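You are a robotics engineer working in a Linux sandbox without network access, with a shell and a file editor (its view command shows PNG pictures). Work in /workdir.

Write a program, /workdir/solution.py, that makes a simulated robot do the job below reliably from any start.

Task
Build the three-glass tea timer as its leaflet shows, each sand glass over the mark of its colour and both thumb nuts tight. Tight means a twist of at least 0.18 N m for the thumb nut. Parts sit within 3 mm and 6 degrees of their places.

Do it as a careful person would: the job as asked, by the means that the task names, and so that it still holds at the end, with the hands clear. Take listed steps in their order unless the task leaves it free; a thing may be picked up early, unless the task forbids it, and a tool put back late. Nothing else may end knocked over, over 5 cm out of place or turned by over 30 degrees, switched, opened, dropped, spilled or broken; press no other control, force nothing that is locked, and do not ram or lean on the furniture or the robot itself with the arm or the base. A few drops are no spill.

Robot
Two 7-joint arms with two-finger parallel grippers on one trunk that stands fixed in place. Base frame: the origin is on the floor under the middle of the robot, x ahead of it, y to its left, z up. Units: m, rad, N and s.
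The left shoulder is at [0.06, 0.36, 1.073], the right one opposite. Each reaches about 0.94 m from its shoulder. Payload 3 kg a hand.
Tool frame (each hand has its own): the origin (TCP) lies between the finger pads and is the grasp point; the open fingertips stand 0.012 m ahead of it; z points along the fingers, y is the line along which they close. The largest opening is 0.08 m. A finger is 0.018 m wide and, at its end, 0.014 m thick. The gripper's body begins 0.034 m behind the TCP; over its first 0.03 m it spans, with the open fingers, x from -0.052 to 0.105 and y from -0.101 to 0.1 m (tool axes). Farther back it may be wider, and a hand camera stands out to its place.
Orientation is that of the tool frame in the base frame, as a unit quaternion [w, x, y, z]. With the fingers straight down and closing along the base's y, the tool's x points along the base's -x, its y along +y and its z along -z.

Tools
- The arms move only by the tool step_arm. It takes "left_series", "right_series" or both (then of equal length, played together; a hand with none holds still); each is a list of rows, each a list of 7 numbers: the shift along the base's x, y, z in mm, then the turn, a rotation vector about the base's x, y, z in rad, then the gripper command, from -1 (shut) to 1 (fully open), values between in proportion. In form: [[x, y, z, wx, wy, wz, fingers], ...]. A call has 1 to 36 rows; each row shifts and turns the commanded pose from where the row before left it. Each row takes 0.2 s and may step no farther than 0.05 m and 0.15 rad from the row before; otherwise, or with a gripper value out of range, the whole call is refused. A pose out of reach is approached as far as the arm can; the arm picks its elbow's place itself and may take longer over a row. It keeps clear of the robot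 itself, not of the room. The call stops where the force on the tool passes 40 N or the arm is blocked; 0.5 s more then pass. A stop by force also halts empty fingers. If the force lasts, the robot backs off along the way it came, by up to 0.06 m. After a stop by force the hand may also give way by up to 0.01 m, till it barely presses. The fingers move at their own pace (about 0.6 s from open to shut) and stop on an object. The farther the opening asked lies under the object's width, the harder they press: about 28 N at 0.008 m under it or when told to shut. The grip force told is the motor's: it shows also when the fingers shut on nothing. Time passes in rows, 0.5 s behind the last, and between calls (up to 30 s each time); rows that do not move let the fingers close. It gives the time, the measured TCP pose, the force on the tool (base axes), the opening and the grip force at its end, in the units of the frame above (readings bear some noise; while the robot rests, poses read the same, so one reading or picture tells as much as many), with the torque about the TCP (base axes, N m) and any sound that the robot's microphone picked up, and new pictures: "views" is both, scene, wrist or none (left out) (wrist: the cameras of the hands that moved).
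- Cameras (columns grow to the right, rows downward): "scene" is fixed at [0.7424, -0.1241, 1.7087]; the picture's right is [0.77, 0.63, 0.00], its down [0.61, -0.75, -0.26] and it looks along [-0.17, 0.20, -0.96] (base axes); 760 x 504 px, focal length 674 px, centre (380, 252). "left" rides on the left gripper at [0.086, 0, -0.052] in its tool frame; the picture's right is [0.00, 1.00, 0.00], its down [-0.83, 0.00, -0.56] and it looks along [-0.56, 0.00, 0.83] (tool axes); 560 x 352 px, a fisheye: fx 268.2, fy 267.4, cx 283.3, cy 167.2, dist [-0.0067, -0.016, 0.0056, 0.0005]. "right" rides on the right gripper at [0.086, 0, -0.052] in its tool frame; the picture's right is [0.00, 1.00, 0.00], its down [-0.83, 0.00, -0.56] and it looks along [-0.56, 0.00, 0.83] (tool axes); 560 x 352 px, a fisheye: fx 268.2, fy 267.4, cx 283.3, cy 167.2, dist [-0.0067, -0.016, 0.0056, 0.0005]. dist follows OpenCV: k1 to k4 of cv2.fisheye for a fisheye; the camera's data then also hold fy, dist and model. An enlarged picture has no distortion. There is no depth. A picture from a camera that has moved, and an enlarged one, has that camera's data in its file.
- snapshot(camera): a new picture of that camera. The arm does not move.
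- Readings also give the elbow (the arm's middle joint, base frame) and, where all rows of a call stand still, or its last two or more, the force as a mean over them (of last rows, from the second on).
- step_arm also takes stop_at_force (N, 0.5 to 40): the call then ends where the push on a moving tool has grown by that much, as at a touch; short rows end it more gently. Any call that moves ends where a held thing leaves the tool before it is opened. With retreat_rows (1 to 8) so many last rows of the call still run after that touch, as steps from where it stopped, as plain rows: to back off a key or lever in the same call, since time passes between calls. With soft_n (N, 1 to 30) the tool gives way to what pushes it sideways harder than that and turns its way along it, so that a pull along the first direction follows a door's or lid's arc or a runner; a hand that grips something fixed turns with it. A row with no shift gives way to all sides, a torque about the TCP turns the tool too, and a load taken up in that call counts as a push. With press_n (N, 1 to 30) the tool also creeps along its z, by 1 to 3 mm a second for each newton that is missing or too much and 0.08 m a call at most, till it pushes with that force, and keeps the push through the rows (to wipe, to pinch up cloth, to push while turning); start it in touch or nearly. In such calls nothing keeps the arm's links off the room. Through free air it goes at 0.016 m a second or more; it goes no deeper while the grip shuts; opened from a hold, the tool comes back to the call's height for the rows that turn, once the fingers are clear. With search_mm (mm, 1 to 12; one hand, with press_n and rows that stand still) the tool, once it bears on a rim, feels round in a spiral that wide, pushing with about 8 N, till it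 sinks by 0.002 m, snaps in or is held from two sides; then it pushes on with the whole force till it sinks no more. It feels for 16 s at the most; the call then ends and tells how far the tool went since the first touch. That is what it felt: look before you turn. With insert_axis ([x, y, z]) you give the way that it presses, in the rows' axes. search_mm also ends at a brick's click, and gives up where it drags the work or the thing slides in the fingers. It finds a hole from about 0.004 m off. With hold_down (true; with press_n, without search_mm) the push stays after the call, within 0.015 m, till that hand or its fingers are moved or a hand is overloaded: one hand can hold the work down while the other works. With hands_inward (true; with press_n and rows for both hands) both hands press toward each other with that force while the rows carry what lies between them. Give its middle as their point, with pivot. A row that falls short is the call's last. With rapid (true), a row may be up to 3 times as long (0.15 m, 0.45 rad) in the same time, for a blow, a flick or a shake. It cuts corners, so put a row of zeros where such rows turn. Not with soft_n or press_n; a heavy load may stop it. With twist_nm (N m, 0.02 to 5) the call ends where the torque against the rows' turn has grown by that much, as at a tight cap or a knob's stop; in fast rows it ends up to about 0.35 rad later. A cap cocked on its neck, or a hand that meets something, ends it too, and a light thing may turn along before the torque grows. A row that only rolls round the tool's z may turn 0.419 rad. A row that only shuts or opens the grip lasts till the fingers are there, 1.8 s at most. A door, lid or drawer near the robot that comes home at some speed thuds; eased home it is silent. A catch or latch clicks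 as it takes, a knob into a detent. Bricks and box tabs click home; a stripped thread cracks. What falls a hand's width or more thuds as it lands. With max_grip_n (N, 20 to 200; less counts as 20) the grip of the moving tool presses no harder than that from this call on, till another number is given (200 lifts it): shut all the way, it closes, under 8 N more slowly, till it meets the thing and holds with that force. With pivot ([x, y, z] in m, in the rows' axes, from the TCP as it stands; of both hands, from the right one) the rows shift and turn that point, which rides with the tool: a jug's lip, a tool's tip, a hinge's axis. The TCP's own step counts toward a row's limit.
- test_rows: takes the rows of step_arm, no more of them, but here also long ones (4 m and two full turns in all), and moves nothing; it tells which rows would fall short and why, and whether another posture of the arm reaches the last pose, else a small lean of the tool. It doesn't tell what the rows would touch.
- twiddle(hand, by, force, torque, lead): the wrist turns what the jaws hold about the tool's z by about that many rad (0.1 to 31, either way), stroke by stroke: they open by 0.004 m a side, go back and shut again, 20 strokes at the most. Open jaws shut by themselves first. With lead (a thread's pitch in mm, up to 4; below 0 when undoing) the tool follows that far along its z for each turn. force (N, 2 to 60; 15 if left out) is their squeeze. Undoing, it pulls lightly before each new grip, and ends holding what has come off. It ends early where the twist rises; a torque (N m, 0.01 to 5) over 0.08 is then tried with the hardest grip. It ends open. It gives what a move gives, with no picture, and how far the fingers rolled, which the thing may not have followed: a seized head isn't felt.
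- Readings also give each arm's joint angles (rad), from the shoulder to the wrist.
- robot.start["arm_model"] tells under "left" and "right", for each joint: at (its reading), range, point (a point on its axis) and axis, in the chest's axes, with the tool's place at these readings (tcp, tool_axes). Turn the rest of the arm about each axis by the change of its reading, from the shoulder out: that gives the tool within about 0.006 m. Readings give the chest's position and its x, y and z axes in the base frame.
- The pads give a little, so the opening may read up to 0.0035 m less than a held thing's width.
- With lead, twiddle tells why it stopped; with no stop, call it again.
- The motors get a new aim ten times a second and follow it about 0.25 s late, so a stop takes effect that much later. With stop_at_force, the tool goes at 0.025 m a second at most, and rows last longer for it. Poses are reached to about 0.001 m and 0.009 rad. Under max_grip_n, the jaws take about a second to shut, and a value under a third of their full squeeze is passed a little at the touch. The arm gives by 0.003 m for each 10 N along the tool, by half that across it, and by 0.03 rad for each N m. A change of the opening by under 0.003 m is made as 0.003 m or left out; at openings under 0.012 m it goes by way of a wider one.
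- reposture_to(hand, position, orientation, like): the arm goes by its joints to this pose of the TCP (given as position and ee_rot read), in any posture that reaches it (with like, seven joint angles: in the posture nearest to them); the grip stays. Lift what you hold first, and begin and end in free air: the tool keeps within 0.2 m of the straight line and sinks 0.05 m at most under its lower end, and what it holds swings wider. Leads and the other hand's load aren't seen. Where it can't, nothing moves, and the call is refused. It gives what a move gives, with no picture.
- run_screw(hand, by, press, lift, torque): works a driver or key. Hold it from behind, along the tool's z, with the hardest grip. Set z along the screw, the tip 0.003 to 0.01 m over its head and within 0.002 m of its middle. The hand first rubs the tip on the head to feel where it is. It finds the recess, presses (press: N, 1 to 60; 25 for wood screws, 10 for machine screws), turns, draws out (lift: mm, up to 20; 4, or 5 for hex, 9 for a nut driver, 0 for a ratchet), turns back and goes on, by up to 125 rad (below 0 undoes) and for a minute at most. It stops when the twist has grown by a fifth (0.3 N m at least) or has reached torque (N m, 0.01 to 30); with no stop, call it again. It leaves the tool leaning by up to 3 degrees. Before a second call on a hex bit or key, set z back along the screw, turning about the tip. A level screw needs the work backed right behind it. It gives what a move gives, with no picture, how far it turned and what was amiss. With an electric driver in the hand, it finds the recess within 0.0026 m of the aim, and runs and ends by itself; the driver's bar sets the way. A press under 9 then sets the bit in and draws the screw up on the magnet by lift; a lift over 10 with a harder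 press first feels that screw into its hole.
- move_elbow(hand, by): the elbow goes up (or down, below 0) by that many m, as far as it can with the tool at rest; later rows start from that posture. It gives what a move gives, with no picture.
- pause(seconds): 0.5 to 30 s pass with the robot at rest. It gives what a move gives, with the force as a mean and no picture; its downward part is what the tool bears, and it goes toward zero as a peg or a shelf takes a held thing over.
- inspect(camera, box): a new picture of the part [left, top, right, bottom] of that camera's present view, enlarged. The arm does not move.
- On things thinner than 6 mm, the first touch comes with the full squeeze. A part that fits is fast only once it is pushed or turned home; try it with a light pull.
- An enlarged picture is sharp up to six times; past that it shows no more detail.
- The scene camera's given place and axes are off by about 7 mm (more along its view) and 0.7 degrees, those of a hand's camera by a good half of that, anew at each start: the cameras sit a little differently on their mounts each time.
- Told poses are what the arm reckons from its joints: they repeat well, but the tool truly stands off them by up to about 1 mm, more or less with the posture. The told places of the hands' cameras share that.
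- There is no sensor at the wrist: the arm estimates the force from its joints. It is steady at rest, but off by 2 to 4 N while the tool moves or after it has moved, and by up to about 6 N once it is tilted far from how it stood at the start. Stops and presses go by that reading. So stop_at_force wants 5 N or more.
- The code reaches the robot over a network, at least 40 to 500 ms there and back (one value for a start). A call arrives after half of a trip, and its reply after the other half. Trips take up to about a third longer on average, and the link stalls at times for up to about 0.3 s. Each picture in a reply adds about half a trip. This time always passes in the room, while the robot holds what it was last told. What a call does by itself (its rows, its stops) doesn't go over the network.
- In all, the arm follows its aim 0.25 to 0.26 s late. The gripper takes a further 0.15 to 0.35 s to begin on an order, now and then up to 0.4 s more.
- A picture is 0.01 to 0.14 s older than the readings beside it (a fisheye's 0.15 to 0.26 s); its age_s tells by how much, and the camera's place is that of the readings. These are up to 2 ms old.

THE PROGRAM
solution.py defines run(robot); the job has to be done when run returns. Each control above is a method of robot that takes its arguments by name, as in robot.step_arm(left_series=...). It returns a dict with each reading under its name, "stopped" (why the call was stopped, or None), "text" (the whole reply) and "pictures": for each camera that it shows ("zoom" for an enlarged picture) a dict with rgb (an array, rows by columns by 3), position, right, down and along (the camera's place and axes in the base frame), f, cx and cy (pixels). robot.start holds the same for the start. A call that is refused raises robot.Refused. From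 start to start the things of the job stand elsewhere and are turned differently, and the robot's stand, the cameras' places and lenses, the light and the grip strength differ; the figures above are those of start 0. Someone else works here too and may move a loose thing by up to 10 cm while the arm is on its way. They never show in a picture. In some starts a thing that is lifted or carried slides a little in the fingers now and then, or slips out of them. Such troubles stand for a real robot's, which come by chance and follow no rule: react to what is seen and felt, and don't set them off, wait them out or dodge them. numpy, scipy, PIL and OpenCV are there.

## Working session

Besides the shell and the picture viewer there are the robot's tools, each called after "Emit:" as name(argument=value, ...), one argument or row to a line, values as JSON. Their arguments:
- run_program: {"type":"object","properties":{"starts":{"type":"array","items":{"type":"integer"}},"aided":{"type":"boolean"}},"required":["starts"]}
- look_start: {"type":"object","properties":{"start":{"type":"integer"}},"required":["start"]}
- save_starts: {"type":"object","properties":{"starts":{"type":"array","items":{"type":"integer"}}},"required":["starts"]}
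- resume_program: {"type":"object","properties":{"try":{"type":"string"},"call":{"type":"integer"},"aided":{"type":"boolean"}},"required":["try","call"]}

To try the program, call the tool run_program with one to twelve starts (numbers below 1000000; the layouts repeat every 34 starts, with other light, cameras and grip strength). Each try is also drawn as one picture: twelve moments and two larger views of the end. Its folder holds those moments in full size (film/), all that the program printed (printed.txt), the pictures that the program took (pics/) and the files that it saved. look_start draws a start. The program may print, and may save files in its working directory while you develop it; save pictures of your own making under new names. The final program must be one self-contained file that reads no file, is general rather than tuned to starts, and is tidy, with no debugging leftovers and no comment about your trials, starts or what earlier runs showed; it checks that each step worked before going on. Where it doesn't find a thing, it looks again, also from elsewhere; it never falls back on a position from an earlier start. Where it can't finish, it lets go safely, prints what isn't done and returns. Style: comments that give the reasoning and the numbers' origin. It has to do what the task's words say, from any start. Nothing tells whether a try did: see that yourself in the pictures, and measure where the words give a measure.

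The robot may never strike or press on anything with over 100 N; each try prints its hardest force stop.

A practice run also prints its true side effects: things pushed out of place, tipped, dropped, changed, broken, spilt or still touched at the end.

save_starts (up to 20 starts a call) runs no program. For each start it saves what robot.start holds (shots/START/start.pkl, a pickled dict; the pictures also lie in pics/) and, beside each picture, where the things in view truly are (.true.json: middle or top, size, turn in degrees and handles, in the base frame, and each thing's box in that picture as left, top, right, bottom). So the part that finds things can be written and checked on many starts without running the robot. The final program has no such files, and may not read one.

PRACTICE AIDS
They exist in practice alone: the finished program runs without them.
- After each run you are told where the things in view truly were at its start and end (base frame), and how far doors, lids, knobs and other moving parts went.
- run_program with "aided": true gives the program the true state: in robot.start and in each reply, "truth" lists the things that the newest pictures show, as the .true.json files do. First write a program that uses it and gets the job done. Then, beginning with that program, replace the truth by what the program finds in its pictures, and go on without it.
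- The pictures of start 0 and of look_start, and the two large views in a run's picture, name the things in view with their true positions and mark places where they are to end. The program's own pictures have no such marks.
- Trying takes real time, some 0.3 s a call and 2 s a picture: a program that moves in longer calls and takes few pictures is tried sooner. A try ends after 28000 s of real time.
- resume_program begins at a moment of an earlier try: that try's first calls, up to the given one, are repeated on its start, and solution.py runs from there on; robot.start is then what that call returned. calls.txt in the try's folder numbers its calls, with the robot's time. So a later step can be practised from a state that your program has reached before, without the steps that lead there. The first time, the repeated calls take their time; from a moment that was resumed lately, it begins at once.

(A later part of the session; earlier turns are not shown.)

View /workdir/tmp/m1.png

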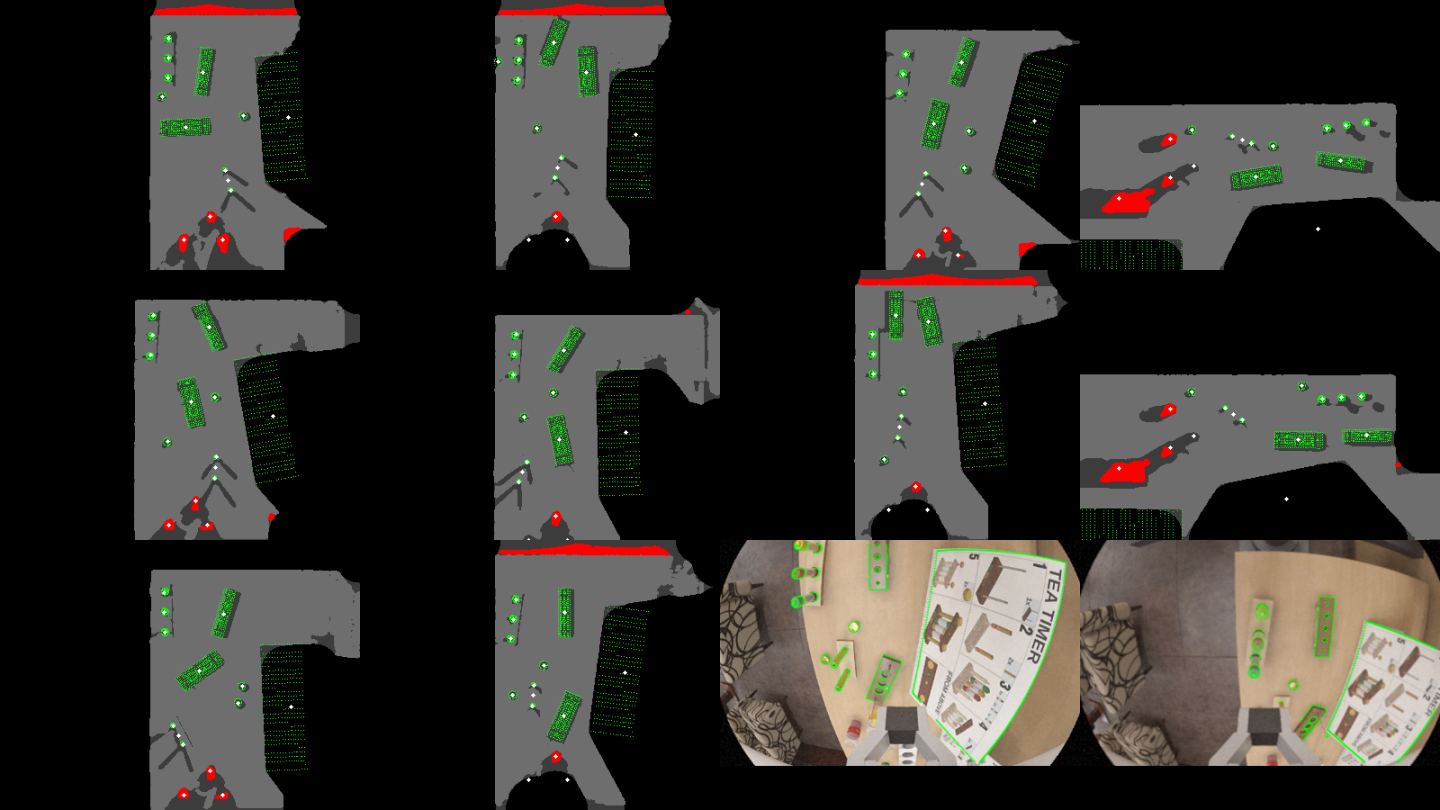

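```bash
cd /workdir && wc -l dev/*.py && cat dev/a_head.py dev/b_arm.py
```

```text
   68 dev/a_head.py
  193 dev/b_arm.py
  141 dev/c_parts.py
   26 dev/e1.py
   25 dev/e2.py
   50 dev/e3.py
   10 dev/e4.py
   40 dev/e5.py
  302 dev/e_see.py
  120 dev/f_find.py
   59 dev/lib0.py
   62 dev/off.py
   75 dev/t1.py
   98 dev/t2.py
   40 dev/t3.py
    7 dev/truthlib.py
 1316 total
"""Builds the three-glass tea timer: pillars, sand glasses, top bar, thumb nuts.

Only the hand cameras are used. A survey from above finds the parts roughly; each hand
then calibrates its camera on the timer's base. Every part is measured closely before it
is grasped, again in the fingers just before it is fitted, and once more after it is let
go. Hand poses are picked for reach and for clearance from everything that was seen.

Lengths are in m, angles in degrees unless a name says otherwise.
"""
import functools
import itertools
from dataclasses import dataclass, field, replace

import cv2
import numpy as np
from scipy.spatial import ConvexHull
from scipy.spatial.transform import Rotation

# ---------------------------------------------------------------------------- the kit
# Sizes measured on the parts in enlarged pictures. Heights count from a part's underside.
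BASE_SIZE, BAR_SIZE, WOOD_CHAMFER = (0.160, 0.054, 0.018), (0.160, 0.040, 0.010), 0.0009
ROD_X, ROD_R, ROD_TOP, THREAD_LENGTH = 0.064, 0.003, 0.126, 0.010
POCKET_X, POCKET_R, POCKET_FLOOR = 0.032, 0.014, 0.011
BAR_HOLES = [(-ROD_X, 0.0036), (-POCKET_X, 0.0065), (0.0, 0.0065), (POCKET_X, 0.0065), (ROD_X, 0.0036)]
PILLAR_R, PILLAR_H, BORE_R = 0.00745, 0.090, 0.0035
GLASS_R, GLASS_H, NUB_R = 0.012, 0.105, 0.005
GLASS_CAPS, GLASS_SHOULDER = (0.014, 0.073), 0.096      # clear between its coloured caps; a nub stands on the shoulder
NUT_R, NUT_H, NUT_COLLAR = 0.0131, 0.016, 0.0027
NUT_PITCH = 0.001
COLOURS = ("green", "yellow", "red")
# How high its holder keeps a part off the table, and the holders' length, width and height.
HOLDER_LIFT = {"pillar": 0.012, "glass": 0.005, "bar": 0.016, "nut": 0.0, "base": 0.0}
HOLDER_SIZE = {"pillar": (0.12, 0.05, 0.012), "glass": (0.18, 0.05, 0.016), "bar": (0.11, 0.05, 0.016)}
PEG_TOP = 0.034
# The leaflet's face: width, and how far back and up its top edge lies from its foot.
LEAFLET = (0.42, 0.14, 0.265)

UP = np.array([0.0, 0.0, 1.0])


class Failed(Exception):
    """The job cannot be finished."""


def up(height):
    return UP * height


def turn_z(yaw):
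    c, s = np.cos(np.radians(yaw)), np.sin(np.radians(yaw))
    return np.array([[c, -s, 0.0], [s, c, 0.0], [0.0, 0.0, 1.0]])


def unit(v):
    return v / np.linalg.norm(v, axis=-1, keepdims=True)


def heading(v):
    return np.degrees(np.arctan2(v[1], v[0]))


def wrap(angle, period=360.0):
    return (angle + period / 2) % period - period / 2


def flat_distance(a, b):
    return float(np.hypot(*(np.asarray(a)[:2] - np.asarray(b)[:2])))


# ---------------------------------------------------------------------------- the arms
@dataclass(frozen=True)
class Pose:
    """A hand pose. Yaw is the way that its camera looks; tilt swings the fingers from
    straight down toward that way, about the line along which they close."""
    p: np.ndarray
    yaw: float = 0.0
    tilt: float = 0.0

    @property
    def R(self):
        c, s = np.cos(np.radians(self.tilt)), np.sin(np.radians(self.tilt))
        return turn_z(self.yaw) @ np.array([[-c, 0.0, s], [0.0, 1.0, 0.0], [-s, 0.0, -c]])

    def shifted(self, by):
        return replace(self, p=self.p + by)

    def at_height(self, z):
        return replace(self, p=np.array([self.p[0], self.p[1], z]))

    def toward(self, other, share):
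        return Pose(self.p + share * (other.p - self.p), self.yaw + share * (other.yaw - self.yaw),
                    self.tilt + share * (other.tilt - self.tilt))

    def steps_to(self, other, length, angle):
        turn = abs(other.yaw - self.yaw) + abs(other.tilt - self.tilt)
        count = int(np.ceil(max(np.linalg.norm(other.p - self.p) / length, turn / angle, 1)))
        return [self.toward(other, (i + 1) / count) for i in range(count)]


# Link lengths, from robot.start["arm_model"]: shoulder to elbow, elbow to wrist, and the
# wrist's place behind and beside the tool's axis.
UPPER_ARM, FOREARM, WRIST_BACK, WRIST_SIDE = 0.3266, 0.3928, 0.207, 0.088
FULL_STRETCH = 0.716     # 3 mm short of a straight arm
EASY_STRETCH = 0.68      # beyond this the elbow swings fast and the force reading gets poor
# The hand as boxes in tool axes (low corner, high corner): body, counterweight, camera, its strut.
HAND_BOXES = np.array([
    [[-0.033, -0.103, -0.150], [0.033, 0.103, -0.034]],
    [[-0.053, -0.020, -0.090], [-0.030, 0.020, -0.034]],
    [[0.065, -0.018, -0.080], [0.106, 0.018, -0.034]],
    [[0.030, -0.012, -0.110], [0.090, 0.012, -0.050]]])
FINGERTIP, FINGER_WIDTH, FINGER_DEPTH = 0.012, 0.018, 0.017
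# The shut fingertips as the camera sees them, measured in enlarged pictures: a black pad
# between grey carriers. Half widths of both, and the z of their near and far ends.
PAD_HALF, CARRIER_HALF, PAD_ENDS = 0.00835, 0.0131, (-0.0055, 0.0098)
# The camera's place and its right, down and along in tool axes, as its pictures tell them.
CAMERA_AT = np.array([0.0864, 0.0, -0.052])
CAMERA_AXES = np.array([[0.0, 1.0, 0.0], [-0.8268, 0.0, -0.5625], [-0.5625, 0.0, 0.8268]])


def box_distance(points, low, high):
    """Distance of points from a box, below zero inside it."""
    beyond = np.maximum(low - points, points - high)
    return np.linalg.norm(np.maximum(beyond, 0), axis=-1) + np.minimum(beyond.max(axis=-1), 0)


def segment_distance(points, a, b):
    share = np.clip((points - a) @ (b - a) / ((b - a) @ (b - a)), 0, 1)
    return np.linalg.norm(points - a - share[:, None] * (b - a), axis=1)


class Arm:
    """One arm: its moves, its readings, and a model of what it reaches and would touch."""

    def __init__(self, robot, name):
        self.robot, self.name = robot, name
        self.readings = dict(robot.start)
        self.shoulder = np.add(robot.start["chest position"], robot.start["arm_model"][name]["point"][0])
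        # The last joint turns 119 degrees one way from the arm's own direction and 209 the
        # other, mirrored between the arms; 14 are kept in hand.
        self.yaw_range = (-105.0, 195.0) if name == "right" else (-195.0, 105.0)
        self.fingers = 1.0
        self.aim = Pose(np.zeros(3))
        self.camera_error = np.zeros(6)
        self.reading_error = np.zeros(3)    # pictures tell the hand's place with more digits
        self.lens = robot.start["pictures"][name]
        self.table_colour = None
        self.take_measured_as_aim()

    def __getitem__(self, reading):
        return self.readings[f"{self.name}_{reading}"]

    @property
    def position(self):
        return self["position"] + self.reading_error

    @property
    def orientation(self):
        return Rotation.from_quat(np.roll(self["ee_rot"], -1)).as_matrix()

    def take_measured_as_aim(self):
        R = self.orientation
        yaw = heading([R[1, 1], -R[0, 1]])
        self.aim = Pose(self.position, self.aim.yaw + wrap(yaw - self.aim.yaw),
                        np.degrees(np.arctan2(-R[2, 0], -R[2, 2])))
        self.aim_R = R

    def call(self, control, **arguments):
        reply = getattr(self.robot, control)(**arguments)
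        self.readings.update(reply)
        return reply

    def rows_through(self, poses):
        rows, p, R = [], self.aim.p, self.aim_R
        for pose in poses:
            turn = Rotation.from_matrix(pose.R @ R.T).as_rotvec()
            rows.append([float(v) for v in (*(1000 * (pose.p - p)), *turn, self.fingers)])
            p, R = pose.p, pose.R
        return rows

    def move(self, *goals, step=0.04, turn=7.5, **options):
        """Go through the goals in straight lines. Gives why it stopped early, or None."""
        poses, start = [], self.aim
        for goal in goals:
            poses += start.steps_to(goal, step, turn)
            start = goal
        for first in range(0, len(poses), 36):
            part = poses[first:first + 36]
            reply = self.call("step_arm", **{f"{self.name}_series": self.rows_through(part)}, **options)
            if reply["stopped"]:
                # Rows are relative, so the aim has to follow what the stop did to it: a touch
                # leaves it on the row's line, any other stop puts it where the tool is.
                path = [self.aim] + part
                near = int(np.argmin([np.linalg.norm(q.p - self.position) for q in path]))
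                if "row's line" in reply["stopped"]:
                    along = unit(path[max(near, 1)].p - path[max(near, 1) - 1].p + up(1e-9))
                    self.aim = path[near].shifted(along * (along @ (self.position - path[near].p)))
                    self.aim_R = self.aim.R
                else:
                    self.aim = path[near]
                    self.take_measured_as_aim()
                return reply["stopped"]
            self.aim, self.aim_R = part[-1], part[-1].R
        return None

    def set_opening(self, width, **options):
        self.fingers = float(np.clip(width / 0.04 - 1, -1, 1))
        self.call("step_arm", **{f"{self.name}_series": [[0.0] * 6 + [self.fingers]]}, **options)

    def holds(self, width):
        """The pads give by up to 3.5 mm, and a slipping grip reads next to no force."""
        return -0.0045 < self["width"] - width < 0.003 and self["grip_force"] > 8

    def yaws_for(self, p, yaw, period=360.0):
        """Those of yaw + k * period that the wrist can take at p."""
        own = heading(p - self.shoulder)
        options = own + wrap(yaw - own, period) + period * np.arange(-360 // period, 360 // period + 1)
        return [y for y in options if self.yaw_range[0] <= y - own <= self.yaw_range[1]]

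    def joints(self, pose):
        """Elbow and wrist for a pose, with the elbow up in the arm's upright plane."""
        axis = pose.R[:, 2]
        elbow = self.shoulder
        for _ in range(4):
            forearm = pose.p - WRIST_BACK * axis - elbow
            wrist = pose.p - WRIST_BACK * axis - WRIST_SIDE * unit(forearm - (forearm @ axis) * axis)
            span = min(np.linalg.norm(wrist - self.shoulder), UPPER_ARM + FOREARM - 1e-4)
            along = unit(wrist - self.shoulder)
            ahead = (span ** 2 + UPPER_ARM ** 2 - FOREARM ** 2) / (2 * span)
            rise = np.sqrt(max(UPPER_ARM ** 2 - ahead ** 2, 0.0))
            elbow = self.shoulder + ahead * along + rise * unit(UP - along[2] * along)
        return elbow, wrist

    def stretch(self, pose):
        return float(np.linalg.norm(self.joints(pose)[1] - self.shoulder))

    def reaches(self, pose):
        # Nearer than 0.28 m the elbow joint is at its other limit.
        return 0.28 < self.stretch(pose) < FULL_STRETCH

    def clearance(self, pose, opening, balls):
        """Least gap between hand and forearm and the balls (rows of x, y, z, radius)."""
        if not len(balls):
            return np.inf
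        elbow, wrist = self.joints(pose)
        points = balls[:, :3]
        local = (points - pose.p) @ pose.R
        mirrored = np.c_[local[:, 0], np.abs(local[:, 1]), local[:, 2]]
        half = opening / 2
        behind = pose.p - pose.R[:, 2] * 0.16
        gaps = [box_distance(local[None], HAND_BOXES[:, :1], HAND_BOXES[:, 1:]).min(axis=0),
                box_distance(mirrored, [-0.009, half, -0.01], [0.009, half + 0.014, FINGERTIP]),
                box_distance(mirrored, [-0.011, half + 0.008, -0.04], [0.011, half + 0.028, -0.012]),
                segment_distance(points, behind, behind - pose.R[:, 2] * 0.1) - 0.052,
                segment_distance(points, wrist, elbow) - 0.085]
        return float((np.min(gaps, axis=0) - balls[:, 3]).min())

    def lowest_point(self, pose):
        """Height of the lowest corner of the hand's body."""
        down = pose.R[2]
        return pose.p[2] + np.minimum(HAND_BOXES[:, 0] * down, HAND_BOXES[:, 1] * down).sum(axis=1).min()
```

```bash
cd /workdir && cat dev/c_parts.py dev/e_see.py
```

```text
# ---------------------------------------------------------------------------- the parts
def ring(radius, z, x=0.0, count=40):
    a = np.linspace(0, 2 * np.pi, count, endpoint=False)
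    return np.c_[x + radius * np.cos(a), radius * np.sin(a), np.full(count, z)]


def cylinder(radius, low, high, chamfer, x=0.0):
    return np.vstack([ring(radius - chamfer, low, x), ring(radius, low + chamfer, x),
                      ring(radius, high - chamfer, x), ring(radius - chamfer, high, x)])


def block(low, high, chamfer=0.0):
    corners = np.array(list(itertools.product(*zip(low, high))), float)
    inward = np.sign(corners.mean(axis=0) - corners) * chamfer
    return np.vstack([corners + inward * keep for keep in 1 - np.eye(3)])


def slab(size, chamfer):
    return block((-size[0] / 2, -size[1] / 2, 0), (size[0] / 2, size[1] / 2, size[2]), chamfer)


class Solid:
    """A convex piece of a part. Its outline in a picture is the hull of its corners. Its
    stuff tells which colour lies inside that outline. A flat one, such as a hole's rim, hides nothing."""

    def __init__(self, corners, stuff):
        self.corners, self.stuff = corners, stuff
        self.middle = corners.mean(axis=0)
        self.radius = np.linalg.norm(corners - self.middle, axis=1).max()
        self.size = np.sort(np.ptp(corners, axis=0))[1]
        flat = np.ptp(corners, axis=0).min() == 0
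        self.planes = None if flat else np.unique(ConvexHull(corners).equations.round(7), axis=0)

    def surface(self):
        """Points on the solid, some 6 mm apart (more on large ones), with its corners among them."""
        step = max(0.006, self.size / 14)
        points = [self.corners]
        for a, b, c in self.corners[ConvexHull(self.corners).simplices] if self.planes is not None else ():
            count = int(np.linalg.norm([b - a, c - a, c - b], axis=1).max() / step) + 2
            shares = np.array([(i, j) for i in range(count + 1) for j in range(count + 1 - i)]) / count
            points.append(a + shares @ [b - a, c - a])
        points = np.vstack(points)
        return points[np.unique((points / step).round(), axis=0, return_index=True)[1]]

    def outside(self, points):
        """About how far the points lie outside the solid (own axes), below zero inside."""
        return (points @ self.planes[:, :3].T + self.planes[:, 3]).max(axis=-1)

    def hides(self, eye, points):
        """Which of the points lie behind or inside the solid, seen from the eye (own axes)."""
        hidden = np.linalg.norm(np.cross(unit(points - eye), self.middle - eye), axis=1) < self.radius + 0.001
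        if not hidden.any():
            return hidden
        normals, offsets = self.planes[:, :3], self.planes[:, 3]
        outside = normals @ eye + offsets - 0.0005      # grown a little: edges right beside it are unsafe too
        rate = (points[hidden] - eye) @ normals.T
        share = -outside / np.where(np.abs(rate) < 1e-12, 1e-12, rate)
        enters = np.where(rate < 0, share, 0.0).max(axis=1)
        leaves = np.where(rate >= 0, share, 1.0).min(axis=1)
        hidden[hidden] = enters < np.minimum(leaves, 1.0)
        return hidden


@functools.lru_cache(maxsize=None)
def solids_of(kind, colour=""):
    if kind == "base":
        solids = [Solid(slab(BASE_SIZE, WOOD_CHAMFER), "walnut")]
        solids += [Solid(ring(POCKET_R, BASE_SIZE[2], k * POCKET_X), "hole") for k in (-1, 0, 1)]
        for x in (-ROD_X, ROD_X):
            solids += [Solid(cylinder(ROD_R, BASE_SIZE[2], ROD_TOP - THREAD_LENGTH, 0.0, x), "mirror"),
                       Solid(cylinder(ROD_R, ROD_TOP - THREAD_LENGTH, ROD_TOP, 0.0008, x), "steel")]
        return solids
    if kind == "bar":
        return [Solid(slab(BAR_SIZE, WOOD_CHAMFER), "walnut")] + [
            Solid(ring(radius, BAR_SIZE[2] - 0.001, x), "hole") for x, radius in BAR_HOLES]
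    if kind == "pillar":
        return [Solid(cylinder(PILLAR_R, 0.0, PILLAR_H, 0.0006), "brass"),
                Solid(ring(BORE_R, PILLAR_H), "hole")]
    if kind == "glass":
        return [Solid(cylinder(GLASS_R, 0.0, GLASS_CAPS[0], 0.001), colour),
                Solid(cylinder(GLASS_R - 0.001, GLASS_CAPS[0], GLASS_CAPS[1], 0.0), "mirror"),
                Solid(cylinder(GLASS_R, GLASS_CAPS[1], GLASS_SHOULDER, 0.0014), colour),
                Solid(cylinder(NUB_R, GLASS_SHOULDER, GLASS_H, 0.0012), colour)]
    if kind == "nut":
        return [Solid(cylinder(NUT_R, NUT_COLLAR, NUT_H, 0.0006), "brass")]
    if kind == "leaflet":
        width, back, height = LEAFLET
        return [Solid(np.array([(x, y, z) for x in (-width / 2, width / 2) for y, z in ((0, 0), (back, height), (back, height - 0.004))]), "paper")]
    if kind == "pads":
        strips = [(-PAD_HALF, PAD_HALF, "black"), (PAD_HALF, CARRIER_HALF, "grey"), (-CARRIER_HALF, -PAD_HALF, "grey")]
        return [Solid(np.array([(FINGER_WIDTH / 2, y, z) for y in (a, b) for z in PAD_ENDS]), stuff) for a, b, stuff in strips]
    return [Solid(block((0, 0, 0), (FINGER_WIDTH, FINGER_DEPTH, 0.05)), "mirror")]


@dataclass(eq=False)
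class Part:
    kind: str
    p: np.ndarray                   # the middle of its underside
    R: np.ndarray = field(default_factory=lambda: np.eye(3))
    colour: str = ""
    seat: float = None              # where along the base it is fitted, once it is

    @property
    def name(self):
        return f"{self.colour} {self.kind}".strip()

    @property
    def yaw(self):
        return heading(self.R[:, 0])

    @property
    def lean(self):
        return np.degrees(np.arccos(np.clip(self.R[2, 2], -1, 1)))

    @property
    def solids(self):
        return solids_of(self.kind, self.colour)

    def point(self, x=0.0, y=0.0, z=0.0):
        return self.p + self.R @ [x, y, z]

    def corners(self):
        return self.p + np.vstack([solid.corners for solid in self.solids]) @ self.R.T

    def surface(self):
        return self.p + np.vstack([solid.surface for solid in self.solids]) @ self.R.T

    def runs_into(self, other):
        points = (self.surface() - other.p) @ other.R
        gaps = np.min([solid.outside(points) for solid in other.solids if solid.planes is not None], axis=0)
        return np.mean(gaps < 0.001) > 0.1

    def hides(self, eye, points, but=None):
        hidden = np.zeros(len(points), bool)
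        for solid in self.solids:
            if solid is not but and solid.planes is not None:
                hidden |= solid.hides((eye - self.p) @ self.R, (points - self.p) @ self.R)
        return hidden


# ---------------------------------------------------------------------------- pictures
def ramp(value, low, high):
    return np.clip((value - low) / (high - low), 0, 1)


class View:
    """A hand camera's picture. Projections take in the hand's present calibration."""

    def __init__(self, arm, picture):
        self.arm, self.picture = arm, picture
        self.rgb = picture["rgb"].astype(np.float32)
        self.told_eye = np.array(picture["position"], float)
        axes = np.array([picture["right"], picture["down"], picture["along"]], float)
        self.told_axes = Rotation.from_matrix(axes).as_matrix()
        # The tool's pose follows from the camera's, which is told with more digits.
        self.tool_R = self.told_axes.T @ CAMERA_AXES
        self.tool_p = self.told_eye - self.tool_R @ CAMERA_AT
        self.opening = arm["width"]
        self.maps = {}

    @property
    def eye(self):
        return self.told_eye + self.arm.camera_error[:3] @ self.told_axes

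    @property
    def axes(self):
        return Rotation.from_rotvec(self.arm.camera_error[3:]).as_matrix().T @ self.told_axes

    def pixels(self, points):
        return lens_pixels(self.picture, (points - self.eye) @ self.axes.T)

    def shows(self, pixels, border=2):
        rows, columns = self.rgb.shape[:2]
        u, v = pixels[..., 0], pixels[..., 1]
        return (u > border) & (u < columns - 1 - border) & (v > border) & (v < rows - 1 - border)

    def fingers(self):
        """Both fingers as things that hide others."""
        half = self.opening / 2
        return [Part("finger", self.tool_p + self.tool_R @ [-FINGER_WIDTH / 2, y, FINGERTIP - 0.05], self.tool_R)
                for y in (half, -half - FINGER_DEPTH)]

    def pads(self):
        return Part("pads", self.tool_p, self.tool_R)

    def at(self, points, stuff):
        """The likeness at the points, and which are in sight: inside the lens's circle (58
        degrees) and ahead of the hand, which fills the picture beyond the fingertips."""
        rays = (points - self.eye) @ self.axes.T
        pixels = lens_pixels(self.picture, rays)
        seen = self.shows(pixels) & (rays[..., 2] > 0.53 * np.linalg.norm(rays, axis=-1)) & (rays[..., 1] < 0.26 * rays[..., 2])
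        return sample(self.likeness(stuff), pixels), seen

    def likeness(self, stuff):
        """How much each pixel looks like the stuff, 0 to 1. Colours are taken as log ratios
        to the table's, which takes out the light and the camera's colour cast."""
        if stuff not in self.maps:
            log = np.log((cv2.GaussianBlur(self.rgb, (0, 0), 0.8) + 6) / (self.arm.table_colour + 6))
            self.maps[stuff] = LIKENESS[stuff](
                bright=log[..., :2].mean(axis=2), blue=log[..., 2] - log[..., :2].mean(axis=2),
                green=log[..., 1] - log[..., 0]).astype(np.float32)
        return self.maps[stuff]


def look(arm, points=None, margin=0.012):
    """A new picture from the resting hand: all of it, or enlarged about the points."""
    arm.call("pause", seconds=0.5)      # the arm lags its aim by 0.25 s, and the picture by as much again
    if points is None:
        view = View(arm, arm.call("snapshot", camera=arm.name)["pictures"][arm.name])
    else:
        rays = ((points - arm.position) @ arm.orientation - CAMERA_AT) @ CAMERA_AXES.T - arm.camera_error[:3]
        pixels = lens_pixels(arm.lens, rays)
        border = (arm.lens["f"] * margin / np.linalg.norm(rays, axis=1))[:, None]
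        size = np.array(arm.lens["rgb"].shape[1::-1])
        low, high = np.clip([(pixels - border).min(axis=0), (pixels + border).max(axis=0)], 0, size)
        half = np.maximum((high - low) / 2, 47)      # the picture is sharp up to six times
        middle = np.clip((low + high) / 2, half, size - half)
        box = [int(v) for v in (*(middle - half), *(middle + half))]
        view = View(arm, arm.call("inspect", camera=arm.name, box=box)["pictures"]["zoom"])
    arm.reading_error += view.tool_p - arm.position
    return view


LIKENESS = {
    "table": lambda bright, blue, green: ramp(-np.hypot(blue, 2 * green), -0.3, -0.15) * ramp(bright, -0.9, -0.5),
    "walnut": lambda bright, blue, green: (ramp(0.4 * blue - green - 0.15 * bright, 0.04, 0.3)
                                           * ramp(-np.abs(blue + 0.05), -0.42, -0.25) * ramp(green, -0.5, -0.35)),
    "paper": lambda bright, blue, green: ramp(bright, -0.45, -0.15) * ramp(blue, 0.14, 0.26),
    "brass": lambda bright, blue, green: ramp(-blue, 0.08, 0.55) * ramp(-np.abs(green), -0.5, -0.3),
    "yellow": lambda bright, blue, green: ramp(-blue, 0.15, 0.8) * ramp(-np.abs(green + 0.05), -0.3, -0.15),
    "red": lambda bright, blue, green: ramp(-green, 0.27, 0.65),
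    "green": lambda bright, blue, green: ramp(green, 0.25, 0.6),
    "steel": lambda bright, blue, green: ramp(blue, 0.05, 0.5),
    "black": lambda bright, blue, green: ramp(-bright, -0.2, 1.0) * ramp(blue, 0.03, 0.18),
    "grey": lambda bright, blue, green: ramp(bright, -0.9, -0.2) * ramp(blue, 0.03, 0.18),
    "hole": lambda bright, blue, green: ramp(-bright, 0.0, 2.5),
}


def lens_pixels(lens, rays):
    """Pixels of rays given in camera axes, for a pinhole or an OpenCV fisheye."""
    across = np.maximum(np.hypot(rays[..., 0], rays[..., 1]), 1e-9)
    if lens.get("model") == "fisheye":
        angle = np.arctan2(across, rays[..., 2])
        radius = angle * np.polyval([*lens["dist"][::-1], 1.0], np.minimum(angle, 1.3) ** 2)
    else:
        radius = across / np.maximum(rays[..., 2], 1e-6)
    focal = np.array([lens["f"], lens.get("fy", lens["f"])])
    # The told centre counts from the picture's corner, array indices from a pixel's middle.
    return rays[..., :2] * (radius / across)[..., None] * focal + [lens["cx"] - 0.5, lens["cy"] - 0.5]


def sample(image, pixels):
    flat = np.clip(pixels, -5, 5000).reshape(-1, 2).astype(np.float32)
    padded = np.resize(flat, (-(-len(flat) // 1024), 1024, 2))      # remap takes only so long a side
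    values = cv2.remap(image, padded, None, cv2.INTER_LINEAR, borderMode=cv2.BORDER_REPLICATE)
    return values.reshape(-1, *image.shape[2:])[:len(flat)].reshape(pixels.shape[:-1] + image.shape[2:])


# ---------------------------------------------------------------------------- edge fitting
@dataclass
class Outline:
    """Points along the edges that one solid should show in one view."""
    view: View
    solid: Solid
    points: np.ndarray
    normals: np.ndarray     # outward, in the picture


OUTLINE_STEP = 4.0      # pixels between outline points


def outlines(view, part, others=()):
    eye, axes, found = view.eye, view.axes, []
    for solid in part.solids:
        corners = part.p + solid.corners @ part.R.T
        rays = (corners - eye) @ axes.T
        if solid.stuff == "mirror" or rays[:, 2].min() < 0.005:
            continue
        flat = rays[:, :2] / rays[:, 2:]
        order = cv2.convexHull(flat.astype(np.float32), returnPoints=False)[:, 0]
        order = np.r_[order, order[0]]
        run = np.r_[0, np.cumsum(np.linalg.norm(np.diff(flat[order], axis=0), axis=1))]
        at = np.arange(0, run[-1], OUTLINE_STEP / view.picture["f"])
        side = np.searchsorted(run, at, side="right") - 1
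        a, b = corners[order[side]], corners[order[side + 1]]
        points = a + (b - a) * ((at - run[side]) / (run[side + 1] - run[side]))[:, None]
        pixels = view.pixels(points)
        along = unit(view.pixels(points + 1e-4 * unit(b - a)) - pixels)
        keep = view.shows(pixels, 5) & ~part.hides(eye, points, but=solid if solid.planes is not None else part.solids[0])
        for other in [*others, *view.fingers()] if part.kind != "pads" else ():
            keep &= ~other.hides(eye, points)
        if keep.any():
            found.append(Outline(view, solid, points[keep], along[keep, ::-1] * [1, -1]))
    return found


def pixel_gradient(view, points, normals):
    """How far an edge moves along its normal, in pixels, for a shift of its point."""
    pixels = view.pixels(points)
    return np.stack([((view.pixels(points + 1e-4 * axis) - pixels) * normals).sum(axis=1) / 1e-4
                     for axis in np.eye(3)], axis=1)


def find_edges(outline, reach):
    """For each outline point: how far out along the normal the picture's edge lies, in
    pixels, and how sure that is (0 to 1)."""
    view, normals = outline.view, outline.normals
    offsets = np.arange(-int(reach) - 3, int(reach) + 4)
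    line = view.pixels(outline.points)[:, None] + offsets[:, None] * normals[:, None]
    band = line[None] + np.array([-1.5, 0, 1.5])[:, None, None, None] * (normals[:, None, ::-1] * [1, -1])
    colour = sample(view.rgb, band).mean(axis=0)
    like = sample(view.likeness(outline.solid.stuff), band).mean(axis=0)
    step = np.linalg.norm(colour[:, 2:] - colour[:, :-2], axis=2) / (colour.mean(axis=(1, 2)) + 20)[:, None]
    # An edge of the part has its stuff on the inner side only.
    fall = like[:, :-6] - like[:, 6:]
    peaks = (step[:, 2:-2] >= step[:, 1:-3]) & (step[:, 2:-2] > step[:, 3:-1])
    merit = peaks * ramp(fall, 0.02, 0.3) * ramp(step[:, 2:-2], 0.02, 0.3)
    best = np.argmax(merit * np.exp(-0.5 * (offsets[3:-3] / (0.8 * reach)) ** 2), axis=1)
    rows = np.arange(len(best))
    before, at, after = (step[rows, best + 1 + k] for k in range(3))
    between = np.clip(0.5 * (before - after) / np.minimum(before - 2 * at + after, -1e-6), -0.5, 0.5)
    return offsets[3:-3][best] + between, merit[rows, best]


@dataclass
class Edges:
    """Found edges as linear equations: direction . shift of the point = offset."""
    points: np.ndarray
    directions: np.ndarray
    offsets: np.ndarray
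    weights: np.ndarray
    lengths: np.ndarray     # how much outline each point stands for
    sharp: np.ndarray       # whether a clear edge lies right on it

    @classmethod
    def of(cls, outline, reach):
        gradient = pixel_gradient(outline.view, outline.points, outline.normals)
        scale = np.linalg.norm(gradient, axis=1)
        offsets, merit = find_edges(outline, max(reach * np.median(scale), 2.0))
        lengths = OUTLINE_STEP / scale
        # An edge is good to 0.2 mm or 0.4 px, and errors hang together over some 5 mm.
        weights = merit * np.minimum(lengths / 0.005, 1) / (0.0002 ** 2 + (0.4 / scale) ** 2)
        sharp = (merit > 0.08) & (np.abs(offsets) < np.hypot(0.0007 * scale, 0.8))
        return cls(outline.points, gradient / scale[:, None], offsets / scale, weights, lengths, sharp)

    def rates(self, pivot, frame):
        """How the offsets answer to shifts along and turns about the frame's axes."""
        return np.c_[self.directions @ frame, np.cross(self.points - pivot, self.directions) @ frame]


def robust_step(rates, edges, so_far, spread, reach):
    """Least squares step with a prior about the start; edges that don't agree lose their say."""
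    rates = np.vstack(rates) * spread
    offsets, weights = (np.concatenate([getattr(e, name) for e in edges]) for name in ("offsets", "weights"))
    step = np.zeros(len(spread))
    for scale in reach * np.array([1.0, 0.5, 0.3, 0.3]):
        w = weights / (1 + ((offsets - rates @ step) / scale) ** 2) ** 2
        step = np.linalg.solve(rates.T @ (rates * w[:, None]) + np.eye(len(spread)),
                               rates.T @ (w * offsets) - so_far / np.maximum(spread, 1e-9))
    return step * spread


def moved(parts, change, pivot, frame):
    """The parts after a shift and a turn about the pivot, both given in the frame's axes."""
    turn = Rotation.from_rotvec(frame @ change[3:]).as_matrix()
    return [replace(part, p=pivot + turn @ (part.p - pivot) + frame @ change[:3], R=turn @ part.R) for part in parts]


def all_outlines(views, parts, others):
    return [outline for view in views for part in parts
            for outline in outlines(view, part, [*others, *(q for q in parts if q is not part)])]


def search(views, parts, spread, others, pivot, frame):
    """Of many changes drawn from the spread, the one that has the most of each stuff just inside
    its outline and the least just outside. Each round draws closer about the best so far."""
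    best, draws = np.zeros(6), np.random.default_rng(0).standard_normal((5, 400, 6))
    draws[:, 0] = 0
    for narrowing, draw in zip((1.0, 0.8, 0.45, 0.25, 0.12), draws):
        changes = draw * spread * narrowing
        turns = Rotation.from_rotvec(changes[:, 3:] @ frame.T).as_matrix()
        centre, tolerance = pivot + frame @ best[:3], max(0.6 * narrowing * spread[:3].max(), 0.0007)
        score, count = np.zeros(len(changes)), 1
        for outline in all_outlines(views, moved(parts, best, pivot, frame), others):
            points, normals, view = outline.points[::3], outline.normals[::3], outline.view
            pixels = view.pixels(centre + (points - centre) @ turns.transpose(0, 2, 1) + (changes[:, :3] @ frame.T)[:, None])
            gap = max(min(tolerance, outline.solid.size / 4) * view.picture["f"] / np.linalg.norm(points[0] - view.eye), 1.5)
            like = view.likeness(outline.solid.stuff)
            across = normals * gap * np.resize([1.0, 0.3, 0.6], (len(points), 1))       # mixed, so the score has a peak
            score += np.maximum(sample(like, pixels - across) - sample(like, pixels + across), 0).sum(axis=1)
            count += len(points)
        unlikely = (((best + changes) / np.maximum(spread, 1e-9)) ** 2).sum(axis=1)
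        best = best + changes[np.argmax(score / count - 0.004 * unlikely)]
    return best


def sharpness(edges):
    """The share of the expected outline that the pictures bear out."""
    return sum(e.lengths @ e.sharp for e in edges) / (sum(e.lengths.sum() for e in edges) + 0.004)


def fit(views, parts, spread, others=(), pivot=None, frame=np.eye(3)):
    """Move the parts as one body till their outlines lie on the pictures' edges. The spread
    (mm, then degrees, in the frame's axes) says how far off they may be. Gives the moved
    parts and the share of their outline that was found."""
    spread = np.r_[np.multiply(spread[:3], 0.001), np.radians(spread[3:])]
    pivot = parts[0].p if pivot is None else pivot
    change, edges = search(views, parts, spread, others, pivot, frame), []
    for reach in (0.003, 0.0015, 0.001, 0.001):
        edges = [Edges.of(outline, reach) for outline in all_outlines(views, moved(parts, change, pivot, frame), others)]
        if edges:
            rates = [e.rates(pivot + frame @ change[:3], frame) for e in edges]
            change = change + robust_step(rates, edges, change, spread, reach)
    return moved(parts, change, pivot, frame), sharpness(edges)


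def calibrate(arm, views, base):
    """Find how the camera truly sits on the hand, from pictures of the shut pads and of the base
    from several sides. Gives the base and the share of the outlines that was found."""
    arm.camera_error = np.zeros(6)
    first = views[0]
    [pads], _ = fit([first], [first.pads()], (5, 5, 5, 0, 0, 0))
    arm.camera_error[:3] = first.told_axes @ (first.tool_p - pads.p)
    [base], _ = fit(views, [base], (8, 8, 8, 0, 0, 4))
    # The base's place and yaw, then the mount: told to be off by about 4 mm and 0.4 degrees.
    spread = np.r_[0.01, 0.01, 0.01, 0, 0, 0.1, [0.005] * 3, [0.008] * 3]
    edges = []
    for reach in (0.004, 0.003, 0.002, 0.001, 0.001):
        edges, rates = [], []
        for view in views:
            for part, moves in ((base, 1), (view.pads(), 0)):
                for outline in outlines(view, part):
                    edges.append(Edges.of(outline, reach))
                    rates.append(np.c_[moves * edges[-1].rates(base.p, np.eye(3)),
                                       -edges[-1].rates(view.eye, view.told_axes.T)])
        step = robust_step(rates, edges, np.r_[np.zeros(6), arm.camera_error], spread, reach)
        [base] = moved([base], step[:6], base.p, np.eye(3))
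        arm.camera_error = arm.camera_error + step[6:]
    return base, sharpness(edges)
```

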